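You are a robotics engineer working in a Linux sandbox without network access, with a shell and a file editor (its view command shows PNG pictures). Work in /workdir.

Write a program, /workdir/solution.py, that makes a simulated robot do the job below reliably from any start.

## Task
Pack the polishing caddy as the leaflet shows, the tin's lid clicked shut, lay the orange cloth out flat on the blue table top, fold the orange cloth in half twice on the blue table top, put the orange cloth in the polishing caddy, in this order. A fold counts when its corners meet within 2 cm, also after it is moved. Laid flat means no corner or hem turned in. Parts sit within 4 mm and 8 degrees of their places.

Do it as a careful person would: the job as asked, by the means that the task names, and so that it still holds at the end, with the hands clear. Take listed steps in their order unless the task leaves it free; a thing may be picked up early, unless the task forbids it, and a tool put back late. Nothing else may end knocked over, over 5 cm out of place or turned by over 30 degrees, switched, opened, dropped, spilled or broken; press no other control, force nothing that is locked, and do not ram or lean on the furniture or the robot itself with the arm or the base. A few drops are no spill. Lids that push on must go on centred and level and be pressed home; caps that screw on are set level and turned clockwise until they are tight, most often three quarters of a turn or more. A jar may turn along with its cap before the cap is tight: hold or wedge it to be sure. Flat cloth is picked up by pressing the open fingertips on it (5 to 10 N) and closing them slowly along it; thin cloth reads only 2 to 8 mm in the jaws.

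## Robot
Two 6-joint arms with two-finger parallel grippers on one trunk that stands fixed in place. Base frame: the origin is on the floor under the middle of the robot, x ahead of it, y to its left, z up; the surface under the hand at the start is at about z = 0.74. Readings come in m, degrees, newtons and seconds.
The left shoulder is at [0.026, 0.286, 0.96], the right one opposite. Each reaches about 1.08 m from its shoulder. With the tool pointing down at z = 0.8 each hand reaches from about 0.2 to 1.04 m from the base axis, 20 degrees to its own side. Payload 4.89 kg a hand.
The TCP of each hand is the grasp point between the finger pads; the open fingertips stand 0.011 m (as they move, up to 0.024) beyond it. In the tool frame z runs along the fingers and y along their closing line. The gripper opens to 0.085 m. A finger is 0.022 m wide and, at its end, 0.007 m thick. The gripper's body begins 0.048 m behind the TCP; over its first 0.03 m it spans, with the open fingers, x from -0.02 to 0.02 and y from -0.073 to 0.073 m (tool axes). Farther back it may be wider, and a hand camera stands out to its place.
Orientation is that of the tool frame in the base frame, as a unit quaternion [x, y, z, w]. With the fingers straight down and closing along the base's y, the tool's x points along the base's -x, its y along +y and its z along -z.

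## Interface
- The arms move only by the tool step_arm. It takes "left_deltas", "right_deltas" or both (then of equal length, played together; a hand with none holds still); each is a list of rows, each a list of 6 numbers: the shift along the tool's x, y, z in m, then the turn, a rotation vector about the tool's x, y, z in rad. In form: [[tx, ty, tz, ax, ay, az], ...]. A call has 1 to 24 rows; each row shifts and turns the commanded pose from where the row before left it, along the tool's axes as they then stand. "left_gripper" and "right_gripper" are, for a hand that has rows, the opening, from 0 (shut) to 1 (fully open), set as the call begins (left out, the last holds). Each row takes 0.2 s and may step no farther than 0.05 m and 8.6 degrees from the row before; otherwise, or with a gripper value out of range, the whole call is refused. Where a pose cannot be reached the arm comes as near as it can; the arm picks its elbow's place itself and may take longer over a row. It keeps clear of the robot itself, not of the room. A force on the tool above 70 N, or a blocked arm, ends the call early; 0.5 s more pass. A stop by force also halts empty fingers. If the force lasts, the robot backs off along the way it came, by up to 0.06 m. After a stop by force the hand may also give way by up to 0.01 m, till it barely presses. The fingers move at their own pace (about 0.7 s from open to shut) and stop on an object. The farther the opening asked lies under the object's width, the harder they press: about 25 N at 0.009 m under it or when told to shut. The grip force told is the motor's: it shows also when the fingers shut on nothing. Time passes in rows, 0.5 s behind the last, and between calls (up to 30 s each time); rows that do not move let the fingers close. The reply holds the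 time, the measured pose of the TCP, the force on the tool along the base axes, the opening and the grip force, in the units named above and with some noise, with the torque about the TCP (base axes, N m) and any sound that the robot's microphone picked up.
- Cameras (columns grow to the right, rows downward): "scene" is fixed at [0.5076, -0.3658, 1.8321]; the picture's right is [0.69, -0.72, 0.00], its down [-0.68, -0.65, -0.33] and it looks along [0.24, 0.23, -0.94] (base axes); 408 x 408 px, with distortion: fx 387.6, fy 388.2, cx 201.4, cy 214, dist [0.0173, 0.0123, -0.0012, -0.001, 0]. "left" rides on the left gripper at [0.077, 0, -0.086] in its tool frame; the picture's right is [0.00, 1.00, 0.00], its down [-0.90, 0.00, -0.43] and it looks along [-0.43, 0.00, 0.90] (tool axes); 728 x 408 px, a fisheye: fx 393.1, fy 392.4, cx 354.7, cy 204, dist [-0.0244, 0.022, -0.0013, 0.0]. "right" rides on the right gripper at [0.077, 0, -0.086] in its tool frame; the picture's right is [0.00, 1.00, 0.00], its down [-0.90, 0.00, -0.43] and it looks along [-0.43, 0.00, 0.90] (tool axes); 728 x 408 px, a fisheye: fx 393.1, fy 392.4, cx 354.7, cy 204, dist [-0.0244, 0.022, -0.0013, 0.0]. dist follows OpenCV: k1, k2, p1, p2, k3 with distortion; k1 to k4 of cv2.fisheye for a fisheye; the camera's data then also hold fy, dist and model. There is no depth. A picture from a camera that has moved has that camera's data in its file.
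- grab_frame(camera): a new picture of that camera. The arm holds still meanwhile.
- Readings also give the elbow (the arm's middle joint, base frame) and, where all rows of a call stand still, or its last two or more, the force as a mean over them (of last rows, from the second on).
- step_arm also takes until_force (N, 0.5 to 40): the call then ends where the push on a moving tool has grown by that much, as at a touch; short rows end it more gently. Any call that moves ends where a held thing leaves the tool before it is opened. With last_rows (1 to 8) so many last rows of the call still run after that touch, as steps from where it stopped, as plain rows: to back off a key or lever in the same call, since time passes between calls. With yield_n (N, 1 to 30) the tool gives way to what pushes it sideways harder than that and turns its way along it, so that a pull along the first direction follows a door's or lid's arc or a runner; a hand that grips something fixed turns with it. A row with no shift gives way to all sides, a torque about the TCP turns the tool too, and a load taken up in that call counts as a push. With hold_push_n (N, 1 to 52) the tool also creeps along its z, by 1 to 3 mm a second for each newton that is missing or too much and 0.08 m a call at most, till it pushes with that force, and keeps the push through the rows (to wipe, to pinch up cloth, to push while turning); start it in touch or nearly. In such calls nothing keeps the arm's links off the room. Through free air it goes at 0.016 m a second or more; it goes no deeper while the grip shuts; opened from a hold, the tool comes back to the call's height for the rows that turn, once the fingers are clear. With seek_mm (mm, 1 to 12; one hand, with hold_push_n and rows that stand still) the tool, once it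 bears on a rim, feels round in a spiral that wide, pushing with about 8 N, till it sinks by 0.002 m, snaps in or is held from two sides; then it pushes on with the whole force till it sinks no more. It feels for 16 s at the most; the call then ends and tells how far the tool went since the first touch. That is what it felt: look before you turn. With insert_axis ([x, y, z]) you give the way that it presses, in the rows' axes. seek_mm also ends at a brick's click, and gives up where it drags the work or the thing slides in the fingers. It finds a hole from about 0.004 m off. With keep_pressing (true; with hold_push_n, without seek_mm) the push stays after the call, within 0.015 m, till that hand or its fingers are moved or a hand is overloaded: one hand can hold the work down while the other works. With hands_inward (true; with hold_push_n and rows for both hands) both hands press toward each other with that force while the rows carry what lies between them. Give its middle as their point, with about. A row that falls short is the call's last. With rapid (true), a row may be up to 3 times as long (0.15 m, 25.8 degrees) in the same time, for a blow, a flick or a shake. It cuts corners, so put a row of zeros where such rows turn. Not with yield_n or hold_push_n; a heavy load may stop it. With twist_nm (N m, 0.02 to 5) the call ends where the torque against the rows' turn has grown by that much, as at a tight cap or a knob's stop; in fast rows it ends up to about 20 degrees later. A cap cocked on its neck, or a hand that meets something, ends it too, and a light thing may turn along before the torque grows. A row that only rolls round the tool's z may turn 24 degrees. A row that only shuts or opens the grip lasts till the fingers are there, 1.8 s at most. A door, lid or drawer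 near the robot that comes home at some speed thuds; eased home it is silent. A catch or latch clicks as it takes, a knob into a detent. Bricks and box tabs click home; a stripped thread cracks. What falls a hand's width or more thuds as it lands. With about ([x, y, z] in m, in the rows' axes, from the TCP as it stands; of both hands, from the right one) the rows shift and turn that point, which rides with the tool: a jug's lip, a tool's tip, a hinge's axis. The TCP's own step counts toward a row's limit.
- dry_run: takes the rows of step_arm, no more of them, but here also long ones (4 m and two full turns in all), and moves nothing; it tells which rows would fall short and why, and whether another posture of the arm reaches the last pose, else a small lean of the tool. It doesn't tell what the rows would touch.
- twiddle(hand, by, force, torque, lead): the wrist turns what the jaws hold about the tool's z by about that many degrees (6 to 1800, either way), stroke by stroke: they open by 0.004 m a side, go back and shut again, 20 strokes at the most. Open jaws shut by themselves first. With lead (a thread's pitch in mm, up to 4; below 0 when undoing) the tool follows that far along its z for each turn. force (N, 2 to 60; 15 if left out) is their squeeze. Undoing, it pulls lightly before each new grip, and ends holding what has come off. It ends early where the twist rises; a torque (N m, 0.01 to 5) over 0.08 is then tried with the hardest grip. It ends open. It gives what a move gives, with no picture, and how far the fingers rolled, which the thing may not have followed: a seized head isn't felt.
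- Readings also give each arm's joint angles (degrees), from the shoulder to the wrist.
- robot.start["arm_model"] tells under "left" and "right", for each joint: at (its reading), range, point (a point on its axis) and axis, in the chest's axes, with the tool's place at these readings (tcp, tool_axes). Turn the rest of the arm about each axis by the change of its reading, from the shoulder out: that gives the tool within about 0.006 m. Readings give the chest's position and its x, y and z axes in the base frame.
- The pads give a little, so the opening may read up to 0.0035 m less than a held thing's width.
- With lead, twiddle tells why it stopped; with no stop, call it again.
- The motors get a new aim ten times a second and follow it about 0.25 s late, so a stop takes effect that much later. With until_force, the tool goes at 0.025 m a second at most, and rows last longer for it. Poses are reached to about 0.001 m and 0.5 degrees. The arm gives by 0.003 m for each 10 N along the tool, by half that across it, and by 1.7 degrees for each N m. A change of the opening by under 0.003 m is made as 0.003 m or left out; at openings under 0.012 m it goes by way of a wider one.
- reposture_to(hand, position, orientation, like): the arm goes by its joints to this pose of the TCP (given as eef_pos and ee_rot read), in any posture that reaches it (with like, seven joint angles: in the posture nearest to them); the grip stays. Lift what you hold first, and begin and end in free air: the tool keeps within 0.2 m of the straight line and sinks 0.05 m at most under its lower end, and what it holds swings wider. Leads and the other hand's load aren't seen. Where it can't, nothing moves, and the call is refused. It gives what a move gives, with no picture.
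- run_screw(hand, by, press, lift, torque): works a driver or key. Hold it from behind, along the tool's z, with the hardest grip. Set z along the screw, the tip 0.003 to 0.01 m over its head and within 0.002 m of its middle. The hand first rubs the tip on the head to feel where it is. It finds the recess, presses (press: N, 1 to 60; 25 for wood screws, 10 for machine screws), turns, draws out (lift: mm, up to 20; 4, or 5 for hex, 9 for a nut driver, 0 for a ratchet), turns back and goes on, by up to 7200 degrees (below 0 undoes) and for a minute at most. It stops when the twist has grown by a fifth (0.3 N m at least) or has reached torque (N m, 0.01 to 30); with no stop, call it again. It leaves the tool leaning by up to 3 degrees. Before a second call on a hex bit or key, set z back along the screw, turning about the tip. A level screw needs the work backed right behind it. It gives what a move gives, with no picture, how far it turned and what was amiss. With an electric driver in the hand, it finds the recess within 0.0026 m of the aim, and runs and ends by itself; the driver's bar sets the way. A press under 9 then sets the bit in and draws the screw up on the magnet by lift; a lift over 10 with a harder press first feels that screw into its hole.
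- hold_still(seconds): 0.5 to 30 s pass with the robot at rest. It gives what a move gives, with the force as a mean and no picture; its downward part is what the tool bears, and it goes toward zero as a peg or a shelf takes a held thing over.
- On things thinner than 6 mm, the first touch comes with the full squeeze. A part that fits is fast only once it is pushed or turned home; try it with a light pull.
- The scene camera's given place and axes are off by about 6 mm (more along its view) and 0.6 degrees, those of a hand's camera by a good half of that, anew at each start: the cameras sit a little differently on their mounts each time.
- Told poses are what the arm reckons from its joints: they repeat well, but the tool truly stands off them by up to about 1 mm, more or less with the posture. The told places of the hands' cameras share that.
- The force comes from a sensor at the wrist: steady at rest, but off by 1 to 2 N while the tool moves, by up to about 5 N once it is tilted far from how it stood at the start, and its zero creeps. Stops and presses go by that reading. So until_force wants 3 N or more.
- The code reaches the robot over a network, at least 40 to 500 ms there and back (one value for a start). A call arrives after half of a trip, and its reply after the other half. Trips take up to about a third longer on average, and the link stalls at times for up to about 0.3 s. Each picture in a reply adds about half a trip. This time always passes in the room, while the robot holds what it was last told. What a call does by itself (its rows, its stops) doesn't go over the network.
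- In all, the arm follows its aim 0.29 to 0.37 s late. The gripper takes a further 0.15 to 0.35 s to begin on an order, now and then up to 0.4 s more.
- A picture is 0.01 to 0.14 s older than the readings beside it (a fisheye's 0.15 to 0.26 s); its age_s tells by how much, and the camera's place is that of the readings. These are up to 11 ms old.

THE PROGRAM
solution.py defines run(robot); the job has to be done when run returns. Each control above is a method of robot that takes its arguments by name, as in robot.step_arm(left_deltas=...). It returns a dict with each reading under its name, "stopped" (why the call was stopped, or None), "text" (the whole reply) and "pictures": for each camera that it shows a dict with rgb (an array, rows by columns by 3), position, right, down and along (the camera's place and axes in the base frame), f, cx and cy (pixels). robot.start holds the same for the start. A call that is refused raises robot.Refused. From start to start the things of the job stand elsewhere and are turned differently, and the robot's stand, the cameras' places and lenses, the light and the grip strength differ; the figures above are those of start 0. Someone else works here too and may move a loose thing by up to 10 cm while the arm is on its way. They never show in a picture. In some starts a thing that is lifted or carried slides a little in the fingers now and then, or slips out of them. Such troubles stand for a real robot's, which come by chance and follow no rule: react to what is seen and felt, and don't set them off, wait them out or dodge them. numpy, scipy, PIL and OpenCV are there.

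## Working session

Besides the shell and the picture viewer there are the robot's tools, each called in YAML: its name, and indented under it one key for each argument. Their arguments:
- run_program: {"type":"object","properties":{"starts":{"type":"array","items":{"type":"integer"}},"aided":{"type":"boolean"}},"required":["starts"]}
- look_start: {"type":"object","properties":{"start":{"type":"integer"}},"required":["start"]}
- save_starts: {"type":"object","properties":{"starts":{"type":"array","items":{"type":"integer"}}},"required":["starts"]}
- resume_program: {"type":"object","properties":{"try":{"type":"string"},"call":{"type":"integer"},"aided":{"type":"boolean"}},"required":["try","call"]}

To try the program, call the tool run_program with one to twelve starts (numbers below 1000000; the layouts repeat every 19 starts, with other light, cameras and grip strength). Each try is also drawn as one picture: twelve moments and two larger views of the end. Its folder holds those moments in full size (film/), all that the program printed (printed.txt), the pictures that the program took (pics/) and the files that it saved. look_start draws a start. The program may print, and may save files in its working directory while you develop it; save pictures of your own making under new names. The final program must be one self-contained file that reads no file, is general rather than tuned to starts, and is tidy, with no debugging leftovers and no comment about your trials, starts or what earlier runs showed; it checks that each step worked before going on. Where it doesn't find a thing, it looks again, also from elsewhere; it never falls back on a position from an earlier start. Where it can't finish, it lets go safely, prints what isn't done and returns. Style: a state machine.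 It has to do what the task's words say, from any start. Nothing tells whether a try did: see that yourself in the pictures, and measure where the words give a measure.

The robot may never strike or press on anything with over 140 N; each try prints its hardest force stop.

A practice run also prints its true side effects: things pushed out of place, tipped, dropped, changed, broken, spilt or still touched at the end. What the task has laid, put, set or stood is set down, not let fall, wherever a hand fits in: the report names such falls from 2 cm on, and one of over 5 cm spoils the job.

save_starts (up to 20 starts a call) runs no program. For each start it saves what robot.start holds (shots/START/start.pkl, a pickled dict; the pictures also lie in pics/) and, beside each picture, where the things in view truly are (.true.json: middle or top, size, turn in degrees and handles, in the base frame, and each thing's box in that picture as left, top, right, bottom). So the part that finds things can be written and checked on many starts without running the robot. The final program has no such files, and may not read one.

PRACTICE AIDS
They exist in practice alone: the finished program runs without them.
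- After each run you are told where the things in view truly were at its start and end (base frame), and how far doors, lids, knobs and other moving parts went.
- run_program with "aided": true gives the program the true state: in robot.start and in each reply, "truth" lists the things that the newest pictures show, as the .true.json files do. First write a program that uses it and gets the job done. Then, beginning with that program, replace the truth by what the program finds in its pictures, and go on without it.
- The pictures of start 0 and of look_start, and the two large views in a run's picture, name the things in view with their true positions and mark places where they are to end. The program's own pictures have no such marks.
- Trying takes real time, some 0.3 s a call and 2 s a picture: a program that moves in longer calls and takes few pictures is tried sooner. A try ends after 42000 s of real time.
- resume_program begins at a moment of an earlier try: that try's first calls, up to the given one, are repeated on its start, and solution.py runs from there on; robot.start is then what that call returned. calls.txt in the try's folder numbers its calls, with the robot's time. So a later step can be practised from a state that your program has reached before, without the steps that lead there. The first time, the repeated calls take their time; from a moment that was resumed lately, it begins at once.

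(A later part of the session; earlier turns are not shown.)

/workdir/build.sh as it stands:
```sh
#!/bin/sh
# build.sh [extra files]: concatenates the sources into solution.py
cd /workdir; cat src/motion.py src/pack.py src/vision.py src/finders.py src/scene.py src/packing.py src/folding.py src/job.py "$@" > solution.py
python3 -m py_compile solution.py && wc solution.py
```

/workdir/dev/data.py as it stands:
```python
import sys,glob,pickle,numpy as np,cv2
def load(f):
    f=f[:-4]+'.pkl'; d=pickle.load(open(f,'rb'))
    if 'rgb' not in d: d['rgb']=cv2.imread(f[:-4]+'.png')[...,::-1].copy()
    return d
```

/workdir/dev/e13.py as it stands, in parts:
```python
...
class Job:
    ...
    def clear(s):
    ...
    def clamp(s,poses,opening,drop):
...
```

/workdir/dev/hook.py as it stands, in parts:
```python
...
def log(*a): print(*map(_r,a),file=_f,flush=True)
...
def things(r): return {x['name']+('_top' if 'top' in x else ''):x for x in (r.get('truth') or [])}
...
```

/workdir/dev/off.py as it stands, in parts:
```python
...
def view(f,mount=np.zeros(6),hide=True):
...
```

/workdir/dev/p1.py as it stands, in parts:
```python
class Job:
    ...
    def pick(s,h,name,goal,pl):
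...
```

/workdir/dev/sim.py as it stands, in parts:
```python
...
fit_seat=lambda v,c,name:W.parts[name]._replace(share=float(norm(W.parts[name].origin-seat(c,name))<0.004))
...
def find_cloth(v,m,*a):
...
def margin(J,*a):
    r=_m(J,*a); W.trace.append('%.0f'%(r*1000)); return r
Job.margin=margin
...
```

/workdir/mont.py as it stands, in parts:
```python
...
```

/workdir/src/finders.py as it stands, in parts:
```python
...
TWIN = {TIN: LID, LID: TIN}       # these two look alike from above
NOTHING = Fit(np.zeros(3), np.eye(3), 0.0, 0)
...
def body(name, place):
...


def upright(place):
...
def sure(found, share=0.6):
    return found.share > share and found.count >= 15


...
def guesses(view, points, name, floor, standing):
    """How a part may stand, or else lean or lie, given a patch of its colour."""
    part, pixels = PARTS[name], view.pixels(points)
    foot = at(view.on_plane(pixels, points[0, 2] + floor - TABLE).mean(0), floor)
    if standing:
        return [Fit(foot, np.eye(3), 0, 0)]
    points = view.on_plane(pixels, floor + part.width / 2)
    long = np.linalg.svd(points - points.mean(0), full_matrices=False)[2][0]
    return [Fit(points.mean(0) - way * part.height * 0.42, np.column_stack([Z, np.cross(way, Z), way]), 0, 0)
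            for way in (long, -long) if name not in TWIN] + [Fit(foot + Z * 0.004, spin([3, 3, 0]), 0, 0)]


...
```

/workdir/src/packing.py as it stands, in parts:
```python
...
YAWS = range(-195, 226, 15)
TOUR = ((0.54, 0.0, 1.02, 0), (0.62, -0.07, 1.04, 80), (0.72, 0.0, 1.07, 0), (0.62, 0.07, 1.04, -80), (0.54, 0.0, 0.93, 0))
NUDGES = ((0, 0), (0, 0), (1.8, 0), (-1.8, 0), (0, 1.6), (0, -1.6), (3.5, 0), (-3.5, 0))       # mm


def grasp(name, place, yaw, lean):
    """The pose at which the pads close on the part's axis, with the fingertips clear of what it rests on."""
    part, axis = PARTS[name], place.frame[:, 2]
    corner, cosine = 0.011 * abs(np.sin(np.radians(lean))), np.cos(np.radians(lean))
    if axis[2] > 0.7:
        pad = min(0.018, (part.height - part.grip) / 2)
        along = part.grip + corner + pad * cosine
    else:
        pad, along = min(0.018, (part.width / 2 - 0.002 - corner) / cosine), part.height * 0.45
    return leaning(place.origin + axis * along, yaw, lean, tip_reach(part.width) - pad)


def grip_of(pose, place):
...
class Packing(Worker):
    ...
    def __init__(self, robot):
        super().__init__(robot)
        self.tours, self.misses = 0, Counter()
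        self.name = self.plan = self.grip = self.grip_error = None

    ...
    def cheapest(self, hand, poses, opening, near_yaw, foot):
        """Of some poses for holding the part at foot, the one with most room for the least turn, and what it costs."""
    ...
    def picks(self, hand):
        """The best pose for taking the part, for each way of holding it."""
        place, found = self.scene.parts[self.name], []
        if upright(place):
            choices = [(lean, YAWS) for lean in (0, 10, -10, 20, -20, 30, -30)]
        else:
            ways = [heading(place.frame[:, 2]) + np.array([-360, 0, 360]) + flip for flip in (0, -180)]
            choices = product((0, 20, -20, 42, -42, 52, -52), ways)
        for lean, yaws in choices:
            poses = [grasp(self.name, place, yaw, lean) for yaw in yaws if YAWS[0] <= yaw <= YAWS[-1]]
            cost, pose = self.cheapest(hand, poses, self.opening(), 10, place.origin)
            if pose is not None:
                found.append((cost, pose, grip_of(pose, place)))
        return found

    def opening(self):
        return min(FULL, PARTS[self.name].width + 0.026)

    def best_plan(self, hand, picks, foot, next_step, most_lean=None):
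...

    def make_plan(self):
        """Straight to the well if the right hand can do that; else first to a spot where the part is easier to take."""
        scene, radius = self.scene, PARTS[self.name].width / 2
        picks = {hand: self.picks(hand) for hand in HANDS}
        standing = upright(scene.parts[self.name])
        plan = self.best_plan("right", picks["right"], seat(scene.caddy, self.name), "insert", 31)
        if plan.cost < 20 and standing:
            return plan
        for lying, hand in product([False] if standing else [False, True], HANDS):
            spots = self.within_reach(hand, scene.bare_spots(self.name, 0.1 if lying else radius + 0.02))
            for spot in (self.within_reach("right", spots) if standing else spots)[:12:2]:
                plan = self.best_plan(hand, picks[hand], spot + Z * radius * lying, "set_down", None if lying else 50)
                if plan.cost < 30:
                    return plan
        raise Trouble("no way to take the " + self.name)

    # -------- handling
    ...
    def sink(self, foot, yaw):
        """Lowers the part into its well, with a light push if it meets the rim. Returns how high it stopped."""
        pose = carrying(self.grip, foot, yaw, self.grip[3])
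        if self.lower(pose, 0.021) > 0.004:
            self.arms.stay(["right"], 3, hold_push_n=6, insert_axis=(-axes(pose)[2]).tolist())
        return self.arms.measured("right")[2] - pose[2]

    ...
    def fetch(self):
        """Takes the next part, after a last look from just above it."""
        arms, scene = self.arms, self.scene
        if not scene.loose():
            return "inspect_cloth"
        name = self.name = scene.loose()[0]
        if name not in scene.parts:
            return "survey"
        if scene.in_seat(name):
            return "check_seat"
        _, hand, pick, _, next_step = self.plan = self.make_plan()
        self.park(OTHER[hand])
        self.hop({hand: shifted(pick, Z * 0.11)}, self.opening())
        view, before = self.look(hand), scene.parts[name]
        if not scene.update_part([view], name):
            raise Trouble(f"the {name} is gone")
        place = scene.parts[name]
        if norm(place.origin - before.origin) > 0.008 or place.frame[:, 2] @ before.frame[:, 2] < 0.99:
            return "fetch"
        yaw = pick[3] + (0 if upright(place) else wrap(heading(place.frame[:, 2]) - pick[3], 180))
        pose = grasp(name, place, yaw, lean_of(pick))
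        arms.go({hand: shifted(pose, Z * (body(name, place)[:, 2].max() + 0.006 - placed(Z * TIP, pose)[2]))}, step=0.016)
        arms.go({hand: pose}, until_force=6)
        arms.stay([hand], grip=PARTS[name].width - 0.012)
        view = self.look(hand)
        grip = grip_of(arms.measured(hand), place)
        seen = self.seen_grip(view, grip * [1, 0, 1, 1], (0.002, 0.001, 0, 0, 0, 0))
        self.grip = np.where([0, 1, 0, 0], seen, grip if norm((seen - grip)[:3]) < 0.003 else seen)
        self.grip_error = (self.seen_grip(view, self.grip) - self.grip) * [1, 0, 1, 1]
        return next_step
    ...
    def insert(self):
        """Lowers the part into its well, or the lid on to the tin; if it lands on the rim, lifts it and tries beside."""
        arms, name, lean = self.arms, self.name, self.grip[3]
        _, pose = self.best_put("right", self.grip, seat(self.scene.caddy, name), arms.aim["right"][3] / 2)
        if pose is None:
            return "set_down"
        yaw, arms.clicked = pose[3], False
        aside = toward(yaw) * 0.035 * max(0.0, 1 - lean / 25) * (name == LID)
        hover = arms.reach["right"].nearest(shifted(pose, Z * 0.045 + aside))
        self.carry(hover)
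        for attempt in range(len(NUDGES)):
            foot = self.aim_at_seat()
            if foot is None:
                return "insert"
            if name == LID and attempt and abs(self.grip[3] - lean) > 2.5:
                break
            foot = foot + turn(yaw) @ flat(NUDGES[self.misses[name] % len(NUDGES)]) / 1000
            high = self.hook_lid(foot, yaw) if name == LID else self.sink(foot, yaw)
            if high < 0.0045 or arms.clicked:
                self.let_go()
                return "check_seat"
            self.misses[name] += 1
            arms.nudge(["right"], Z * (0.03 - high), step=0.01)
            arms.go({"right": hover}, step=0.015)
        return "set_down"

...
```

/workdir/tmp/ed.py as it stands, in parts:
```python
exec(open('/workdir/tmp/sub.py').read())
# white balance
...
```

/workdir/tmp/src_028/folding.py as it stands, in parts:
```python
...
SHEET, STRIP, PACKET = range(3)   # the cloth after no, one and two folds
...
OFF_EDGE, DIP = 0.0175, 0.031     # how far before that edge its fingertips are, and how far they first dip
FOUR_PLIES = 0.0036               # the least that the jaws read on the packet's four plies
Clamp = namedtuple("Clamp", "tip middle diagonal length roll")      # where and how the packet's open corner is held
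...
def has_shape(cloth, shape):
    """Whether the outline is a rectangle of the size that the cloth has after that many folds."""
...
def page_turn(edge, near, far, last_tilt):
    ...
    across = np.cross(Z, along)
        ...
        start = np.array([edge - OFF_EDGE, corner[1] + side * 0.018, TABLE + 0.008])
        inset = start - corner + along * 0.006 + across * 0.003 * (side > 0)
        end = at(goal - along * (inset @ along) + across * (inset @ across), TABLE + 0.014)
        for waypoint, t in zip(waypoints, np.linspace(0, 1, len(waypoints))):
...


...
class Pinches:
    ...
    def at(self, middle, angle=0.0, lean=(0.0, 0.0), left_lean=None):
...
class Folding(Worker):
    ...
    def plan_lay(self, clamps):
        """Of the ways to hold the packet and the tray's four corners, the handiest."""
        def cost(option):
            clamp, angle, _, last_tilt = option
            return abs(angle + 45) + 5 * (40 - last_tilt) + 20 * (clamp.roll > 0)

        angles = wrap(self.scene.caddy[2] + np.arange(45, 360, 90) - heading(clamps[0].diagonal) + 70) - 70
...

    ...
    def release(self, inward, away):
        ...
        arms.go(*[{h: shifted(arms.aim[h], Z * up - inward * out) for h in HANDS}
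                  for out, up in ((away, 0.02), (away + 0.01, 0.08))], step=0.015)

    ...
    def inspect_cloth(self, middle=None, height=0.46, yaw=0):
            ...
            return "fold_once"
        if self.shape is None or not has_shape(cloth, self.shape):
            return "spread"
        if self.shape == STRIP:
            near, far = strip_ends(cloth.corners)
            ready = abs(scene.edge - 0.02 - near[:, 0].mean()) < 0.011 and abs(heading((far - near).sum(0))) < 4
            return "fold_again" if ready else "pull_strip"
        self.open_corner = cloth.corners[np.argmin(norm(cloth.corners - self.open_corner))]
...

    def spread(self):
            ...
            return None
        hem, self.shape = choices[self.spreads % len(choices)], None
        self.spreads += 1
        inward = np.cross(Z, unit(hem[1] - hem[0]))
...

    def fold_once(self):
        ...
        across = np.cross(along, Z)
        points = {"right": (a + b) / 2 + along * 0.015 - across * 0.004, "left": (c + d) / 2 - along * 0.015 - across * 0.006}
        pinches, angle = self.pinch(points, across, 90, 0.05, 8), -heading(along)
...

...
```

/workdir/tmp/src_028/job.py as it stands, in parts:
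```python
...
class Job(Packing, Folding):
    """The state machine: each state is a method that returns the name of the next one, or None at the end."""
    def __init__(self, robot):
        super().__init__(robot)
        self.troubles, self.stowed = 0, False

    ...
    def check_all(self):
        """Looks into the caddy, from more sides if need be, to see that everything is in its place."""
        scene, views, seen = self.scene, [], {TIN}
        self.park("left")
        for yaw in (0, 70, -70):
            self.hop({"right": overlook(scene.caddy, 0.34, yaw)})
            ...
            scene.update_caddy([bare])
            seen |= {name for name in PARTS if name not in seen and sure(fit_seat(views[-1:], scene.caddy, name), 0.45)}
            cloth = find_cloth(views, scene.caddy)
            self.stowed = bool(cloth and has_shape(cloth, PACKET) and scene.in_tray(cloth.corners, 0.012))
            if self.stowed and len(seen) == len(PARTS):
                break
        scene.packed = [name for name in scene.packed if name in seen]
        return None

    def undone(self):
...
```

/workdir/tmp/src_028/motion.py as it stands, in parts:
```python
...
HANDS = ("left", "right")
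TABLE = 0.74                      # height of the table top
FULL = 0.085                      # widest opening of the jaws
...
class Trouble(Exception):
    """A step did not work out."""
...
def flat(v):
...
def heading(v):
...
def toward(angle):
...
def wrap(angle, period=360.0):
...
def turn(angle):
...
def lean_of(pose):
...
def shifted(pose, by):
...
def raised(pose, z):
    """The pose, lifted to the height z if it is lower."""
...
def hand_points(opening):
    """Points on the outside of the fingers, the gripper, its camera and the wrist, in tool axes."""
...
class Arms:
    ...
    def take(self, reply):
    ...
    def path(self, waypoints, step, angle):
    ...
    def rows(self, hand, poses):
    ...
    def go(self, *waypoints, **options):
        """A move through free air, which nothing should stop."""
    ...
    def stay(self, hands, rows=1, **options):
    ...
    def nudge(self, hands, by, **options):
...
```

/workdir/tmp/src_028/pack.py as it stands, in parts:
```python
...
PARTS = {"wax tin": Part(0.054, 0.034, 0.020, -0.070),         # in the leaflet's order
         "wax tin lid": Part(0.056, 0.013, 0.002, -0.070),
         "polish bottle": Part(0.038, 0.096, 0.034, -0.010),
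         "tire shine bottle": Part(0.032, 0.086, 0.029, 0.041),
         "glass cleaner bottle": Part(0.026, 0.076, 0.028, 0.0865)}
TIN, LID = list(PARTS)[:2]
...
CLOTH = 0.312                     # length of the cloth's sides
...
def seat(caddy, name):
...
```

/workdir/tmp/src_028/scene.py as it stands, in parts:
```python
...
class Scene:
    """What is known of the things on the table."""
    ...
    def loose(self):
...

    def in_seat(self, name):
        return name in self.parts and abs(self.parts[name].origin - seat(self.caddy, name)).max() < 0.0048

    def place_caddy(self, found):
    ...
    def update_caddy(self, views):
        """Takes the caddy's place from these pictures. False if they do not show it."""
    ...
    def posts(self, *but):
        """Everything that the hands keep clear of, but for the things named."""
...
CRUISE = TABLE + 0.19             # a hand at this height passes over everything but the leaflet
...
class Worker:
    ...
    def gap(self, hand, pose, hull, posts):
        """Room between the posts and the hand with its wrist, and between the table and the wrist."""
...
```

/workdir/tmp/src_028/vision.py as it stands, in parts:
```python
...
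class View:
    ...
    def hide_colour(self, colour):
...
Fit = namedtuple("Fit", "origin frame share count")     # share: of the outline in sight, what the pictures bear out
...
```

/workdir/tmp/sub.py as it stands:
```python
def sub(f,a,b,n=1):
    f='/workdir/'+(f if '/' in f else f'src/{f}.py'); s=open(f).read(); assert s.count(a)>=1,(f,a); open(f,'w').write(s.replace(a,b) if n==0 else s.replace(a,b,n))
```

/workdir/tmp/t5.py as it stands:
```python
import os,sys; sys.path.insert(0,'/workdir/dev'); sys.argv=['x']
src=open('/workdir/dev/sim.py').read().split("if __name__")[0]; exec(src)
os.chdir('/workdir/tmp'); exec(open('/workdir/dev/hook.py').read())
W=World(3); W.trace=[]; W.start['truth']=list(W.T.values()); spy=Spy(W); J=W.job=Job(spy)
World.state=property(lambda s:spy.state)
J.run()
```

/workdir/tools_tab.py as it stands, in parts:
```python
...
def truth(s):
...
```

```bash
cd /workdir && grep -n -B12 -A3 -m1 "no way" runs/028_start42/log.txt | sed 's/{[^}]*}//' | cut -c1-200; ls runs/028_start42/*.png | sed -n 34,40p; python3 - <<'E'
import cv2,glob,numpy as np
f=sorted(glob.glob('/workdir/runs/028_start42/p3[456]_*.png'))
cv2.imwrite('/workdir/tmp/v.png',np.vstack([cv2.imread(x) for x in f[:2]]))
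E
```

```text
309-   caddy [0.6294, -0.283, 141.771] err [-0.6, 1.0] -0.229
310-    wax tin [0.621, -0.408, 0.761] tilt 0 err [-1.9, -1.2, 0.0] off seat 
311-    wax tin lid [0.621, -0.408, 0.775] tilt 0 err [-1.9, -1.2, -1.0] off seat 
312-    polish bottle [0.574, -0.374, 0.792] tilt 0 err [-2.0, 1.9, 0.0] off seat 
313-    tire shine bottle [0.558, -0.333, 0.783] tilt 69 err [-0.6, 1.7, 0.7] off seat 
314-    glass cleaner bottle [0.505, 0.425, 0.778] tilt 0 err [-1.7, 0.5, 0.0] off seat 
315-   plan 4.888 right [0.7419, 0.1302, 0.7943, 15.0, 9.6593, 2.5882] [0.5313, -0.3402, 0.7983, 0.0, 10.0, 0.0] insert
316-   seen [[397, -36], [652, 194], [641, 297], [341, 251]] area 0.0592 edge 0.3084 shape None
317-   err [[4.9, 15.0], [0.9, 1.5], [-5.6, 0.0], [-0.6, -1.5]]
318-   CLOTH own [[342, 252, 741], [392, -51, 747], [462, 242, 742], [647, 297, 741]] open 0.64 top 0.762 gap 431
319-   -> fetch cpu 1.6
320-== fetch  call 194
321:!! TROUBLE Trouble('no way to take the tire shine bottle')
322-   caddy [0.6294, -0.283, 141.771] err [-0.6, 1.0] -0.229
323-    tire shine bottle [0.558, -0.333, 0.783] tilt 69 err [-0.6, 1.7, 0.7] off seat 
324-   plan 4.888 right [0.7419, 0.1302, 0.7943, 15.0, 9.6593, 2.5882] [0.5313, -0.3402, 0.7983, 0.0, 10.0, 0.0] insert
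runs/028_start42/p120_survey_l.png
runs/028_start42/p121_survey_r.png
runs/028_start42/p122_survey_l.png
runs/028_start42/p123_survey_r.png
runs/028_start42/p124_survey_l.png
runs/028_start42/p125_survey_r.png
runs/028_start42/p126_survey_l.png
```

View /workdir/tmp/v.png

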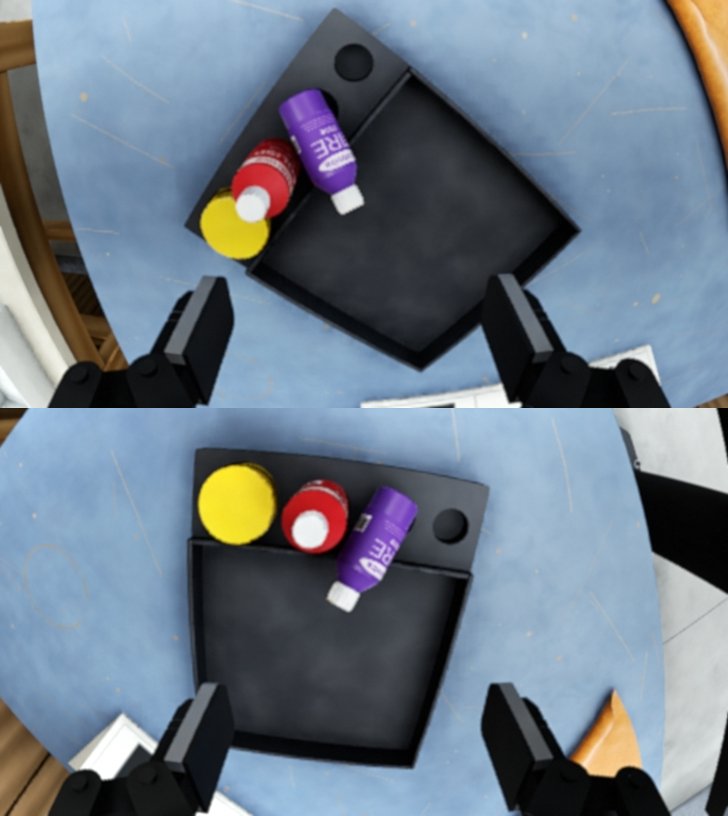

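```bash
cd /workdir && python3 - <<'E'
exec(open('/workdir/tmp/sub.py').read())
sub('packing','''NUDGES = ((0, 0), (0, 0), (1.8, 0), (-1.8, 0), (0, 1.6), (0, -1.6), (3.5, 0), (-3.5, 0))       # mm''',
'''NUDGES = [0 * X] + [toward(angle) * far for far in (0.0013, 0.0026) for angle in (0, 180, 60, 240, 120, 300)]''')
sub('packing','''def grasp(name, place, yaw, lean):
    """The pose at which the pads close on the part's axis, with the fingertips clear of what it rests on."""''',
'''def grasp(name, place, yaw, lean, share):
    """The pose at which the pads close on the part's axis (at this share of it if it lies), with the fingertips clear."""''')
sub('packing','part.height * 0.45\n','part.height * share\n')
sub('packing','''        self.name = self.plan = self.grip = self.grip_error = None''','''        self.name = self.opening = self.plan = self.grip = self.grip_error = None''')
sub('packing','''        if upright(place):
            choices = [(lean, YAWS) for lean in (0, 10, -10, 20, -20, 30, -30)]
        else:
            ways = [heading(place.frame[:, 2]) + np.array([-360, 0, 360]) + flip for flip in (0, -180)]
            choices = product((0, 20, -20, 42, -42, 52, -52), ways)
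        for lean, yaws in choices:
            poses = [grasp(self.name, place, yaw, lean) for yaw in yaws if YAWS[0] <= yaw <= YAWS[-1]]
            cost, pose = self.cheapest(hand, poses, self.opening(), 10, place.origin)
''','''        if place.frame[2, 2] > 0.9:
            choices = [(lean, YAWS, [0]) for lean in (0, 10, -10, 20, -20, 30, -30)]
        else:
            ways = [heading(place.frame[:, 2]) + np.array([-360, 0, 360]) + flip for flip in (0, -180)]
            choices = product((0, 20, -20, 42, -42, 52, -52), ways, [(0.42, 0.28, 0.56, 0.15)])
        for lean, yaws, shares in choices:
            for share in shares:
                poses = [grasp(self.name, place, yaw, lean, share) for yaw in yaws if YAWS[0] <= yaw <= YAWS[-1]]
                cost, pose = self.cheapest(hand, poses, self.opening, 10, place.origin)
                if pose is not None:
                    found.append((cost, pose, grip_of(pose, place)))
                    break
''')
sub('packing','''            if pose is not None:
                found.append((cost, pose, grip_of(pose, place)))
        return found

    def opening(self):
        return min(FULL, PARTS[self.name].width + 0.026)
''','''        return found
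''')
sub('packing','''    def make_plan(self):
        """Straight to the well if the right hand can do that; else first to a spot where the part is easier to take."""''',
'''    def plans(self):
        """Straight to the well if the right hand can do that; else first to a spot where the part is easier to take."""''')
sub('packing','''        plan = self.best_plan("right", picks["right"], seat(scene.caddy, self.name), "insert", 31)
        if plan.cost < 20 and standing:
            return plan
''','''        if standing:
            yield self.best_plan("right", picks["right"], seat(scene.caddy, self.name), "insert", 31)
''')
sub('packing','''                plan = self.best_plan(hand, picks[hand], spot + Z * radius * lying, "set_down", None if lying else 50)
                if plan.cost < 30:
                    return plan
        raise Trouble("no way to take the " + self.name)
''','''                yield self.best_plan(hand, picks[hand], spot + Z * radius * lying, "set_down", None if lying else 50)

    def make_plan(self):
        for slack in (0.026, 0.01):
            self.opening = min(FULL, PARTS[self.name].width + slack)
            for plan in self.plans():
                if plan.cost < (20 if plan.next == "insert" else 30):
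                    return plan
        raise Trouble("no way to take the " + self.name)
''')
sub('packing','shifted(pick, Z * 0.11)}, self.opening())','shifted(pick, Z * 0.11)}, self.opening)')
sub('packing','''        yaw = pick[3] + (0 if upright(place) else wrap(heading(place.frame[:, 2]) - pick[3], 180))
        pose = grasp(name, place, yaw, lean_of(pick))
''','''        pose = shifted(pick, body(name, place).mean(0) - body(name, before).mean(0))
''')
sub('packing','self.arms.stay(["right"], 3, hold_push_n=6','self.arms.stay(["right"], 8, hold_push_n=6')
sub('packing','''        yaw, arms.clicked = pose[3], False
''','''        yaw = pose[3]
''')
sub('packing','''        for attempt in range(len(NUDGES)):''','''        for attempt in range(7):''')
sub('packing','''turn(yaw) @ flat(NUDGES[self.misses[name] % len(NUDGES)]) / 1000''','''turn(yaw) @ NUDGES[self.misses[name] % len(NUDGES)] * (1.5 if name in TWIN else 1)''')
sub('packing','''            if high < 0.0045 or arms.clicked:''','''            if high < 0.0045 or name == LID and arms.clicked:''')
sub('packing','''        if scene.in_seat(name):
            return "check_seat"
''','''        if scene.in_seat(name):
            return "check_seat"
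        arms.clicked &= name != LID
''')

# folding
sub('folding','''((away, 0.02), (away + 0.01, 0.08))], step=0.015)''','''((away, 0.02), (away + 0.01, 0.06))], step=0.015)
        arms.go({h: raised(arms.aim[h], CRUISE) for h in HANDS})''')
sub('folding','along * 0.015 - across * 0.006}','along * 0.015 - across * 0.002}')
sub('folding','''        inset = start - corner + along * 0.006 + across * 0.003 * (side > 0)
''','''        inset = start - corner + along * ((corner - goal) @ along + CLOTH + 0.003)
''')
E
grep -n "def page_turn" -A16 src/folding.py
```

```text
68:def page_turn(edge, near, far, last_tilt):
69-    """Waypoints on which both hands carry the strip's overhanging end over to its far end."""
70-    along, waypoints = unit((far - near).sum(0)), [{} for _ in range(25)]
71-    across = np.cross(Z, along)
72-    for hand, side, corner, goal in zip(("right", "left"), (1, -1), near, far):
73-        start = np.array([edge - OFF_EDGE, corner[1] + side * 0.018, TABLE + 0.008])
74-        inset = start - corner + along * ((corner - goal) @ along + CLOTH + 0.003)
75-        end = at(goal - along * (inset @ along) + across * (inset @ across), TABLE + 0.014)
76-        for waypoint, t in zip(waypoints, np.linspace(0, 1, len(waypoints))):
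77-            bearing = side * (BEARING + (180 - 2 * BEARING) * t)
78-            share = 0.25 * (1 - np.cos(np.pi * t)) + 0.5 * t
79-            tip = start + (end - start) * share + Z * 0.1 * (share / 0.36) ** 0.8 * abs((1 - share) / 0.64) ** 1.45
80-            waypoint[hand] = slanted(tip, bearing, TILT + (last_tilt - TILT) * t, bearing + 90 - side * 180 * t)
81-    return waypoints
82-
83-
84-def dangling(clamp, tip, angle, bend, tilt):
```

```bash
cd /workdir && cat > an9.py <<'E'
import sys,re,ast,glob,numpy as np
np.set_printoptions(suppress=True,precision=1,linewidth=200)
print('start  seenN seenF | true A,B clamp  C,D | startx endx | AB-CD at end, unclamped, out | bottom moved | y: AB-CD out | top')
for run in sys.argv[1:]:
  for f in sorted(glob.glob(f'runs/{run}_start*/log.txt')):
    L=open(f).read().split('\n'); st=None; rows=[]; last=None
    for l in L:
        if l.startswith('=='): st=l.split()[1]
        if l.startswith('   seen') and st in('pull_strip','inspect_cloth') and not rows: seen=np.array(ast.literal_eval(l[8:l.index(' area')])); edge=float(l.split('edge ')[1].split()[0])*1000
        if st=='fold_again':
            m=re.match(r'#\d+ t\S+ (\w+) (\d+) .* r (\[[^]]*\]) F(\[[^]]*\]) w(\S+)',l)
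            if m: last=(m[1],m[2],np.array(eval(m[3]))*1000)
            if l.startswith('  c own') and last: rows.append((*last,np.array(ast.literal_eval(l[8:l.index(' open')])),float(l.split('top ')[1].split()[0]))); last=None
    k=[i for i,r in enumerate(rows) if r[:2]==('fold_again','24')]
    if not k: continue
    k=k[0]; o=np.argsort(seen[:,0]); n=seen[o[:2][np.argmin(seen[o[:2],1])]]; fa=seen[o[2:][np.argmin(seen[o[2:],1])]]
    C=rows[k-1][3]; d=lambda r,i=0:(r[3][:2,i].mean()-r[3][2:,i].mean())
    s=edge-17.5; e=rows[k][2][0]-2
    print(f.split('/')[1][-7:],n[0],fa[0],'|',C[:,0],'| %.0f %.0f |'%(s,e),'%3.0f %3.0f %3.0f'%tuple(d(r) for r in rows[k:k+3]),'| %.0f'%(rows[k+2][3][2:,0].mean()-C[2:,0].mean()),'| %.0f'%d(rows[k+2],1),rows[k+2][4],' e_f %.0f  L %.0f new shift %.0f -> %.0f'%(fa[0]-C[2:,0].mean(),C[2:,0].mean()-C[:2,0].mean(),2*fa[0]-s-315-e,2*fa[0]-s-315-e+d(rows[k+2])))
E
python3 an9.py 022 028
```

```text
start  seenN seenF | true A,B clamp  C,D | startx endx | AB-CD at end, unclamped, out | bottom moved | y: AB-CD out | top
start43 347 654 | [336 335 650 648] | 342 653 |  12  20  22 | 0 | 6 0.767  e_f 5  L 314 new shift -2 -> 20
start44 297 601 | [288 287 600 599] | 294 596 |   0   1   6 | 0 | 9 0.762  e_f 2  L 312 new shift -3 -> 4
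start45 497 807 | [488 492 806 801] | 493 802 | -18 -14  -2 | 17 | 4 0.764  e_f 4  L 314 new shift 4 -> 2
start49 494 800 | [483 490 805 785] | 493 796 |   3   0   2 | 6 | 11 0.762  e_f 5  L 308 new shift -4 -> -2
start50 394 701 | [389 389 701 700] | 393 700 |   4   5   8 | 4 | 4 0.768  e_f 0  L 312 new shift -6 -> 3
start51 445 749 | [439 439 750 748] | 442 749 |   3   0   8 | 4 | 1 0.768  e_f 0  L 310 new shift -9 -> -1
start52 443 749 | [438 437 751 748] | 442 747 |   2   0   6 | 1 | 2 0.765  e_f -0  L 312 new shift -7 -> -1
start53 397 703 | [389 389 703 701] | 394 697 |  -8 -10  -7 | 6 | 2 0.76  e_f 1  L 313 new shift -0 -> -7
start55 395 704 | [391 392 706 704] | 393 700 |  -4 -10  -6 | 1 | 4 0.761  e_f -1  L 314 new shift 1 -> -5
start56 393 702 | [396 398 704 704] | 392 696 |  -7  -6   0 | -5 | 3 0.762  e_f -2  L 307 new shift 0 -> 0
```

```bash
cd /workdir && python3 - <<'E'
exec(open('/workdir/tmp/sub.py').read())
sub('folding','''        inset = start - corner + along * ((corner - goal) @ along + CLOTH + 0.003)
        end = at(goal - along * (inset @ along) + across * (inset @ across), TABLE + 0.014)
''','''        beyond, inset = (start - goal) @ along + CLOTH + 0.004, (start - corner) @ across - 0.004 * (side > 0)
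        end = at(goal - along * beyond + across * inset, TABLE + 0.014)
''')
sub('folding','''            return abs(angle + 45) + 5 * (40 - last_tilt) + 20 * (clamp.roll > 0)
''','''            by_bottles = abs(wrap(heading(clamp.diagonal) + angle - self.scene.caddy[2] - 45)) < 45
            return abs(angle + 45) + 5 * (40 - last_tilt) + 20 * (clamp.roll > 0) + 200 * by_bottles
''')
sub('folding','"""Of the ways to hold the packet and the tray\'s four corners, the handiest."""','"""Of the ways to hold the packet and the tray\'s four corners, the handiest; it should not hang by the bottles."""')
sub('folding','''        if self.shape is None or not has_shape(cloth, self.shape):
            return "spread"
        if self.shape == STRIP:
''','''        if self.shape is None or not has_shape(cloth, self.shape):
            return "spread"
        if self.shape == STRIP:
            if cloth.area > WIDEST_STRIP * CLOTH:
                return "spread"
''')
sub('folding','''FOUR_PLIES = 0.0036 ''','''WIDEST_STRIP = 0.169              # a strip that is wider on average has hems that do not meet
FOUR_PLIES = 0.0036 ''')
sub('folding','''        hem, self.shape = choices[self.spreads % len(choices)], None
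''','''        if self.shape == STRIP:
            choices = [min(choices, key=lambda hem: hem[0][1] + hem[1][1])]
        hem, self.shape = choices[self.spreads % len(choices)], None
''')
sub('job','''        """Looks into the caddy, from more sides if need be, to see that everything is in its place."""
        scene, views, seen = self.scene, [], {TIN}
''','''        """Looks into the caddy, from more sides if need be, to see that everything is in its place."""
        scene, views, seen = self.scene, [], {TIN}
        self.checks += 1
''')
sub('job','''            seen |= {name for name in PARTS if name not in seen and sure(fit_seat(views[-1:], scene.caddy, name), 0.45)}
            cloth = find_cloth(views, scene.caddy)
''','''            found = {name: fit_seat(views[-1:], scene.caddy, name) for name in PARTS if name not in seen}
            seen |= {name for name in found if sure(found[name], 0.45) and scene.at_seat(name, found[name])}
            cloth = find_cloth(views, scene.caddy)
            scene.cloth = cloth or scene.cloth
''')
sub('job','''        scene.packed = [name for name in scene.packed if name in seen]
        return None
''','''        scene.packed = [name for name in scene.packed if name in seen]
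        return "fetch" if scene.loose() and self.checks < 3 else None
''')
sub('job','self.troubles, self.stowed = 0, False','self.troubles, self.checks, self.stowed = 0, 0, False')
sub('scene','''    def in_seat(self, name):
        return name in self.parts and abs(self.parts[name].origin - seat(self.caddy, name)).max() < 0.0048
''','''    def at_seat(self, name, place):
        return abs(place.origin - seat(self.caddy, name)).max() < 0.0048 and place.frame[2, 2] > 0.99

    def in_seat(self, name):
        return name in self.parts and self.at_seat(name, self.parts[name])
''')
E
cat > tmp/s5.py <<'E'
exec(open('/workdir/dev/off.py').read())
for _f in('scene',): exec(compile(open(f'/workdir/src/{_f}.py').read(),f'/workdir/src/{_f}.py','exec'))
for s in sys.argv[2:]:
    for f in sorted(glob.glob(f'/workdir/runs/{sys.argv[1]}_start{s}/p*_check_all_r.png')):
        v=view(f); K=v.all['polishing caddy']; S=Scene(); S.edge=0.4; S.packed=list(PARTS); S.place_caddy(Fit(at(K['centre'],TABLE),turn(K['yaw']),0,0))
        b=copy(v); b.hide_colour('cloth'); ok=S.update_caddy([b])
        print(s,os.path.basename(f)[:3],ok,(S.caddy[:2]-K['centre'][:2])*1000,*[f"| {r.share:.2f}/{r.count} {abs(r.origin-seat(S.caddy,n)).max()*1000:.1f}" for n in list(PARTS)[1:] for r in [fit_seat([v],S.caddy,n)]])
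E
python3 tmp/s5.py 028 43 44 45 49 50 51 52 53 55 56; python3 dev/sim.py $(seq 0 18) | cut -c1-260
```

```text
43 p81 True [-0.58 -0.24] | 0.83/81 0.8 | 0.97/138 1.2 | 0.84/102 1.4 | 0.92/95 1.7
43 p82 True [-0.54 -0.1 ] | 0.96/95 4.6 | 0.96/148 1.1 | 1.00/133 0.9 | 0.90/93 1.5
43 p83 True [-0.19 -0.01] | 0.96/95 1.0 | 0.87/123 1.3 | 0.80/97 0.6 | 0.91/86 1.5
44 p43 True [-0.7   0.81] | 0.83/82 4.0 | 0.97/138 1.6 | 0.97/117 1.0 | 0.87/90 1.9
45 p56 True [-0.54 -0.23] | 0.90/89 2.5 | 1.00/154 1.7 | 1.00/133 3.2 | 0.90/93 1.3
49 p61 True [-0.44  0.49] | 0.90/89 1.8 | 1.00/154 1.0 | 0.98/130 1.5 | 0.89/91 0.7
50 p53 True [0.12 0.26] | 0.94/76 21.9 | 0.76/109 2.0 | 0.90/111 1.0 | 0.91/94 0.6
51 p54 True [-0.96  0.61] | 0.83/82 1.2 | 0.89/127 0.7 | 0.84/96 0.6 | 0.89/92 0.6
52 p57 True [-0.07  0.18] | 0.89/88 1.0 | 0.85/121 1.0 | 0.87/105 1.5 | 0.89/93 0.9
53 p56 True [1.27 1.13] | 0.92/91 1.7 | 0.81/105 2.1 | 0.90/111 0.2 | 0.41/42 2.2
53 p57 True [1.63 0.63] | 0.87/86 0.9 | 0.86/123 0.9 | 0.85/105 0.3 | 0.49/23 3.6
55 p63 True [-0.11 -0.98] | 0.83/80 1.9 | 0.87/124 1.1 | 0.86/104 1.1 | 0.92/95 1.5
56 p67 True [-0.64  0.22] | 0.83/82 1.0 | 0.96/130 2.0 | 0.88/108 0.8 | 0.93/96 0.6
0 edge 0.51 t 410 pics 42 (np.float64(0.016), 'fetch', 'right') [] fetchR10 insert(1.7s) fetchR30 fetchR0 fetchL0 set_do fetchR0 insert(1.7s) fetchR0 fetch inspec spread fold_o 39 pull_s 40 fold_a swing_ 4 -8 -81 -8 -14 -2 -52 -63 -2 20 40 take_p -81 -8 -63 -2
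1 edge 0.46 t 424 pics 45 (np.float64(0.017), 'fetch', 'right') [] fetchR0 fetchR10 fetchR0 fetchL0 set_do fetchR0 fetchL0 set_do fetchR0 fetch inspec spread fold_o 12 pull_s 12 31 fold_a swing_ 7 37 take_p 7 carry_ 7 7 lay_pa[-90,-70,40]
2 edge 0.31 t 403 pics 42 (np.float64(0.016), 'fetch', 'right') [] fetchR0 fetchR0 fetchR20 insert(2.6s) fetchR10 fetchL0 set_do fetchR0 fetch inspec spread fold_o 14 pull_s 14 fold_a swing_ 7 4 26 take_p 7 carry_ 7 7 lay_pa[-90,-26,40]
3 edge 0.36 t 401 pics 42 (np.float64(0.013), 'fetch', 'right') [] fetchR0 fetchL0 set_do fetchR0 fetchR0 insert(1.3s) fetchR0 fetchR10 fetch inspec spread fold_o 18 pull_s 18 fold_a swing_ 7 8 30 take_p 7 carry_ 7 7 lay_pa[-90,-93,40]
4 edge 0.31 t 438 pics 45 (np.float64(0.02), 'fetch', 'right') [] fetchR0 fetchL0 set_do fetchR0 fetchL0 set_do fetchR0 insert(1.0s) fetchR10 insert(1.5s) fetchR20 insert(1.7s) fetch inspec spread fold_o 14 pull_s 14 fold_a swing_ -8 -8 60 5 26 take_p -8 60 ca
5 edge 0.36 t 412 pics 42 (np.float64(0.015), 'fetch', 'right') [] fetchL0 set_do fetchR0 fetchR0 fetchR0 insert(1.8s) fetchR20 insert(3.0s) fetchR10 insert(1.2s) fetch inspec spread fold_o 18 pull_s 18 fold_a swing_ 68 8 30 take_p 68 carry_ 68 68 lay_pa[-90,-
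6 edge 0.31 t 413 pics 42 (np.float64(0.014), 'fetch', 'right') [] fetchL0 set_do fetchR0 fetchR20 fetchR0 insert(1.8s) fetchR20 insert(2.9s) fetchR0 fetch inspec spread fold_o 14 pull_s 14 fold_a swing_ -8 59 4 26 take_p -8 59 carry_ -8 59 -8 59 lay_pa[-90,-9
7 edge 0.51 t 436 pics 45 (np.float64(0.011), 'lay_packet', 'right') [] fetchR30 insert(1.5s) fetchL20 set_do fetchR0 fetchR0 insert(1.1s) fetchR0 fetchL0 set_do fetchR0 fetch inspec spread fold_o 12 pull_s 12 29 fold_a swing_ -8 -8 -69 -94 -2 -33 -2 -7 -78 -7
8 edge 0.51 t 375 pics 39 (np.float64(0.017), 'fetch', 'right') [] fetchR0 fetchR30 fetchR20 fetchR0 insert(1.2s) fetchR0 insert(1.9s) fetch inspec spread fold_o 14 pull_s 14 fold_a swing_ 7 40 take_p 7 carry_ 7 7 lay_pa[-90,-74,40]
9 edge 0.36 t 416 pics 42 (np.float64(0.013), 'fetch', 'right') [] fetchR0 fetchR20 fetchL0 set_do fetchR0 insert(1.0s) fetchR10 insert(2.0s) fetchR20 insert(2.3s) fetch inspec spread fold_o 18 pull_s 18 fold_a swing_ 68 8 30 take_p 68 carry_ 68 68 lay_pa[-90,
10 edge 0.46 t 412 pics 42 (np.float64(0.012), 'fetch', 'right') [] fetchR0 fetchR0 fetchR20 insert(1.2s) fetchL0 set_do fetchR0 fetchR20 insert(1.6s) fetch inspec spread fold_o 42 pull_s 42 fold_a swing_ -8 -8 -2 62 37 take_p -8 -2 62 carry_ -8 -2 62 -8 -2 62
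11 edge 0.51 t 485 pics 51 (np.float64(0.015), 'fetch', 'right') [] fetchL0 set_do fetchR0 fetchL0 set_do fetchR0 fetchL0 set_do fetchR0 fetchL0 set_do fetchR10 fetchR0 fetch inspec spread fold_o 23 pull_s 20 fold_a swing_ -8 -8 -70 -106 -2 -21 -2 22 40 take_p
12 edge 0.41 t 401 pics 42 (np.float64(0.01), 'insert', 'right') [] fetchL0 set_do fetchR0 fetchR0 fetchR20 insert(1.5s) fetchR-10 insert(3.5s) fetchR20 insert(3.9s) fetch inspec spread fold_o 30 pull_s 30 fold_a swing_ 68 31 take_p 68 carry_ 68 68 lay_pa[-90,
13 edge 0.46 t 401 pics 42 (np.float64(0.013), 'fetch', 'right') [] fetchR0 fetchR20 fetchR0 insert(1.1s) fetchR10 insert(1.7s) fetchL0 set_do fetchR0 fetch inspec spread fold_o 13 pull_s 12 fold_a swing_ 7 38 take_p 7 carry_ 7 7 lay_pa[-90,-84,40]
14 edge 0.46 t 426 pics 45 (np.float64(0.015), 'fetch', 'right') [] fetchL10 set_do fetchR0 fetchR0 fetchR20 insert(1.1s) fetchL0 set_do fetchR0 fetchR0 insert(2.1s) fetch inspec spread fold_o 42 pull_s 42 fold_a swing_ 7 38 take_p 7 carry_ 7 7 lay_pa[-90,-92,
15 edge 0.41 t 427 pics 45 (np.float64(0.016), 'fetch', 'right') [] fetchL0 set_do fetchR0 fetchL0 set_do fetchR0 fetchR0 insert(1.8s) fetchR0 insert(2.5s) fetchR-20 insert(2.2s) fetch inspec spread fold_o 27 pull_s 30 fold_a swing_ 7 31 take_p 7 carry_ 7 7 la
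16 edge 0.46 t 432 pics 45 (np.float64(0.013), 'fetch', 'right') [] fetchR20 fetchR0 fetchL0 set_do fetchR0 fetchL10 set_do fetchR0 fetchR20 insert(1.6s) fetch inspec spread fold_o 12 pull_s 12 31 fold_a swing_ 7 37 take_p 7 carry_ 7 7 lay_pa[-90,-54,40]
17 edge 0.41 t 412 pics 42 (np.float64(0.021), 'fetch', 'right') [] fetchR0 fetchL0 set_do fetchR0 fetchR0 insert(1.2s) fetchR0 fetchR10 fetch inspec spread fold_o 30 pull_s 30 fold_a swing_ 68 31 take_p 68 carry_ 68 68 lay_pa[-90,-89,40]
18 edge 0.41 t 425 pics 45 (np.float64(0.015), 'fetch', 'right') [] fetchL0 set_do fetchR0 fetchR10 fetchR10 fetchL10 set_do fetchR0 fetchR20 insert(1.7s) fetch inspec spread fold_o 30 pull_s 30 fold_a swing_ 7 31 take_p 7 carry_ 7 7 lay_pa[-90,-100,40]
```

```bash
cd /workdir && python3 - <<'E'
exec(open('/workdir/tmp/sub.py').read())
sub('scene','''    def at_seat(self, name, place):
        return abs(place.origin - seat(self.caddy, name)).max() < 0.0048 and place.frame[2, 2] > 0.99

    def in_seat(self, name):
        return name in self.parts and self.at_seat(name, self.parts[name])
''','''    def in_seat(self, name):
        place = self.parts.get(name, NOTHING)
        return abs(place.origin - seat(self.caddy, name)).max() < 0.0048 and upright(place)
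''')
sub('job','''            found = {name: fit_seat(views[-1:], scene.caddy, name) for name in PARTS if name not in seen}
            seen |= {name for name in found if sure(found[name], 0.45) and scene.at_seat(name, found[name])}
''','''            seen |= {name for name in PARTS if name not in seen and sure(fit_seat(views[-1:], scene.caddy, name), 0.65)}
''')
E
sed -i "s/W.trace.append('%.0f'%(r\*1000)); return r/W.trace.append('%.0f'%(r*1000)) if W.state=='lay_packet' else 0; return r/" dev/sim.py
python3 dev/sim.py 0 4 6 7 10 11 | sed 's/.*take_p//'; python3 - <<'E'
import sys; sys.path.insert(0,'/workdir')
from tools_tab import truth
for n in range(19): K=truth(n)['polishing caddy']; print(n,K['centre'][:2],K['yaw'],end=' | ')
E
```

```text
 carry_ -81 -8 -63 -2 20 -81 -8 -63 -2 20 lay_pa[90,-182,40]
 carry_ -8 60 -8 60 lay_pa[-90,-113,40]
 carry_ -8 59 -8 59 lay_pa[-90,-98,40]
 carry_ -8 -94 -2 -7 -78 6 4 -78 10 -8 -94 -2 -7 -78 6 4 -78 10 lay_pa[90,-162,12]
 carry_ -8 -2 62 -8 -2 62 lay_pa[-90,-132,40]
 carry_ -8 -106 -2 22 -8 -106 -2 22 lay_pa[90,-156,40]
0 [0.774, -0.425] 73.0 | 1 [0.699, -0.376] 5.0 | 2 [0.623, -0.321] 49.0 | 3 [0.593, -0.405] -18.0 | 4 [0.63, -0.284] 142.0 | 5 [0.564, -0.453] 170.0 | 6 [0.648, -0.296] 157.0 | 7 [0.816, -0.272] 93.0 | 8 [0.796, -0.262] 1.0 | 9 [0.6, -0.446] -173.0 | 10 [0.772, -0.531] 123.0 | 11 [0.805, -0.268] 99.0 | 12 [0.69, -0.299] -76.0 | 13 [0.763, -0.334] -9.0 | 14 [0.635, -0.522] -17.0 | 15 [0.714, -0.299] -33.0 | 16 [0.789, -0.351] 21.0 | 17 [0.699, -0.494] 166.0 | 18 [0.67, -0.4] -25.0 | 
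```

```bash
cd /workdir
cat > dev/e15.py <<'E'


LIMIT=1100
_M={}
def _key(J):
    if 'k' not in _M:
        T=things(J.robot.start); _M['k']=int(abs(J.robot.start['pictures']['scene']['position'][0])*1e4); log('KEY',_M['k'])
    return _M['k']
_carry=Job.carry
def carry(J,goal):
    k=_key(J); name=[list(PARTS)[2],list(PARTS)[3],list(PARTS)[4],list(PARTS)[2],list(PARTS)[3],list(PARTS)[4],LID,TIN][k%8]
    if J.name==name and 'slip' not in _M:
        _M['slip']=1; h=J.plan.hand; a=J.arms.aim[h]; mid=raised(a+(goal-a)*0.6,TABLE+0.15); mid[3:]=a[3:]
        J.arms.go({h:raised(a,TABLE+0.15)},{h:mid}); low=mid.copy(); low[2]=a[2]+0.05
        if name not in TWIN: low[4:]+=toward(low[3])[:2]*(25 if k%3 else -25)
        if J.gap(h,low,hand_points(FULL),J.scene.posts(name))>0.03: J.arms.go({h:low})
        log('MISCHIEF drop',name); J.arms.stay([h],2,grip=FULL); J.arms.nudge([h],Z*0.05); J.arms.stay([h],grip=0.005)
        raise Trouble('slipped')
    return _carry(J,goal)
Job.carry=carry
_ps=Job.pull_strip
def pull_strip(J):
    if _key(J)//8%2 and 'redo' not in _M:
        _M['redo']=1; log('MISCHIEF redo'); return 'spread'
    return _ps(J)
Job.pull_strip=pull_strip
E
./build.sh dev/hook.py dev/e15.py && python3 tmp/t5.py 2>&1 | tail -5
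```

```text
 1841 11382 93859 solution.py
The job is done.
```

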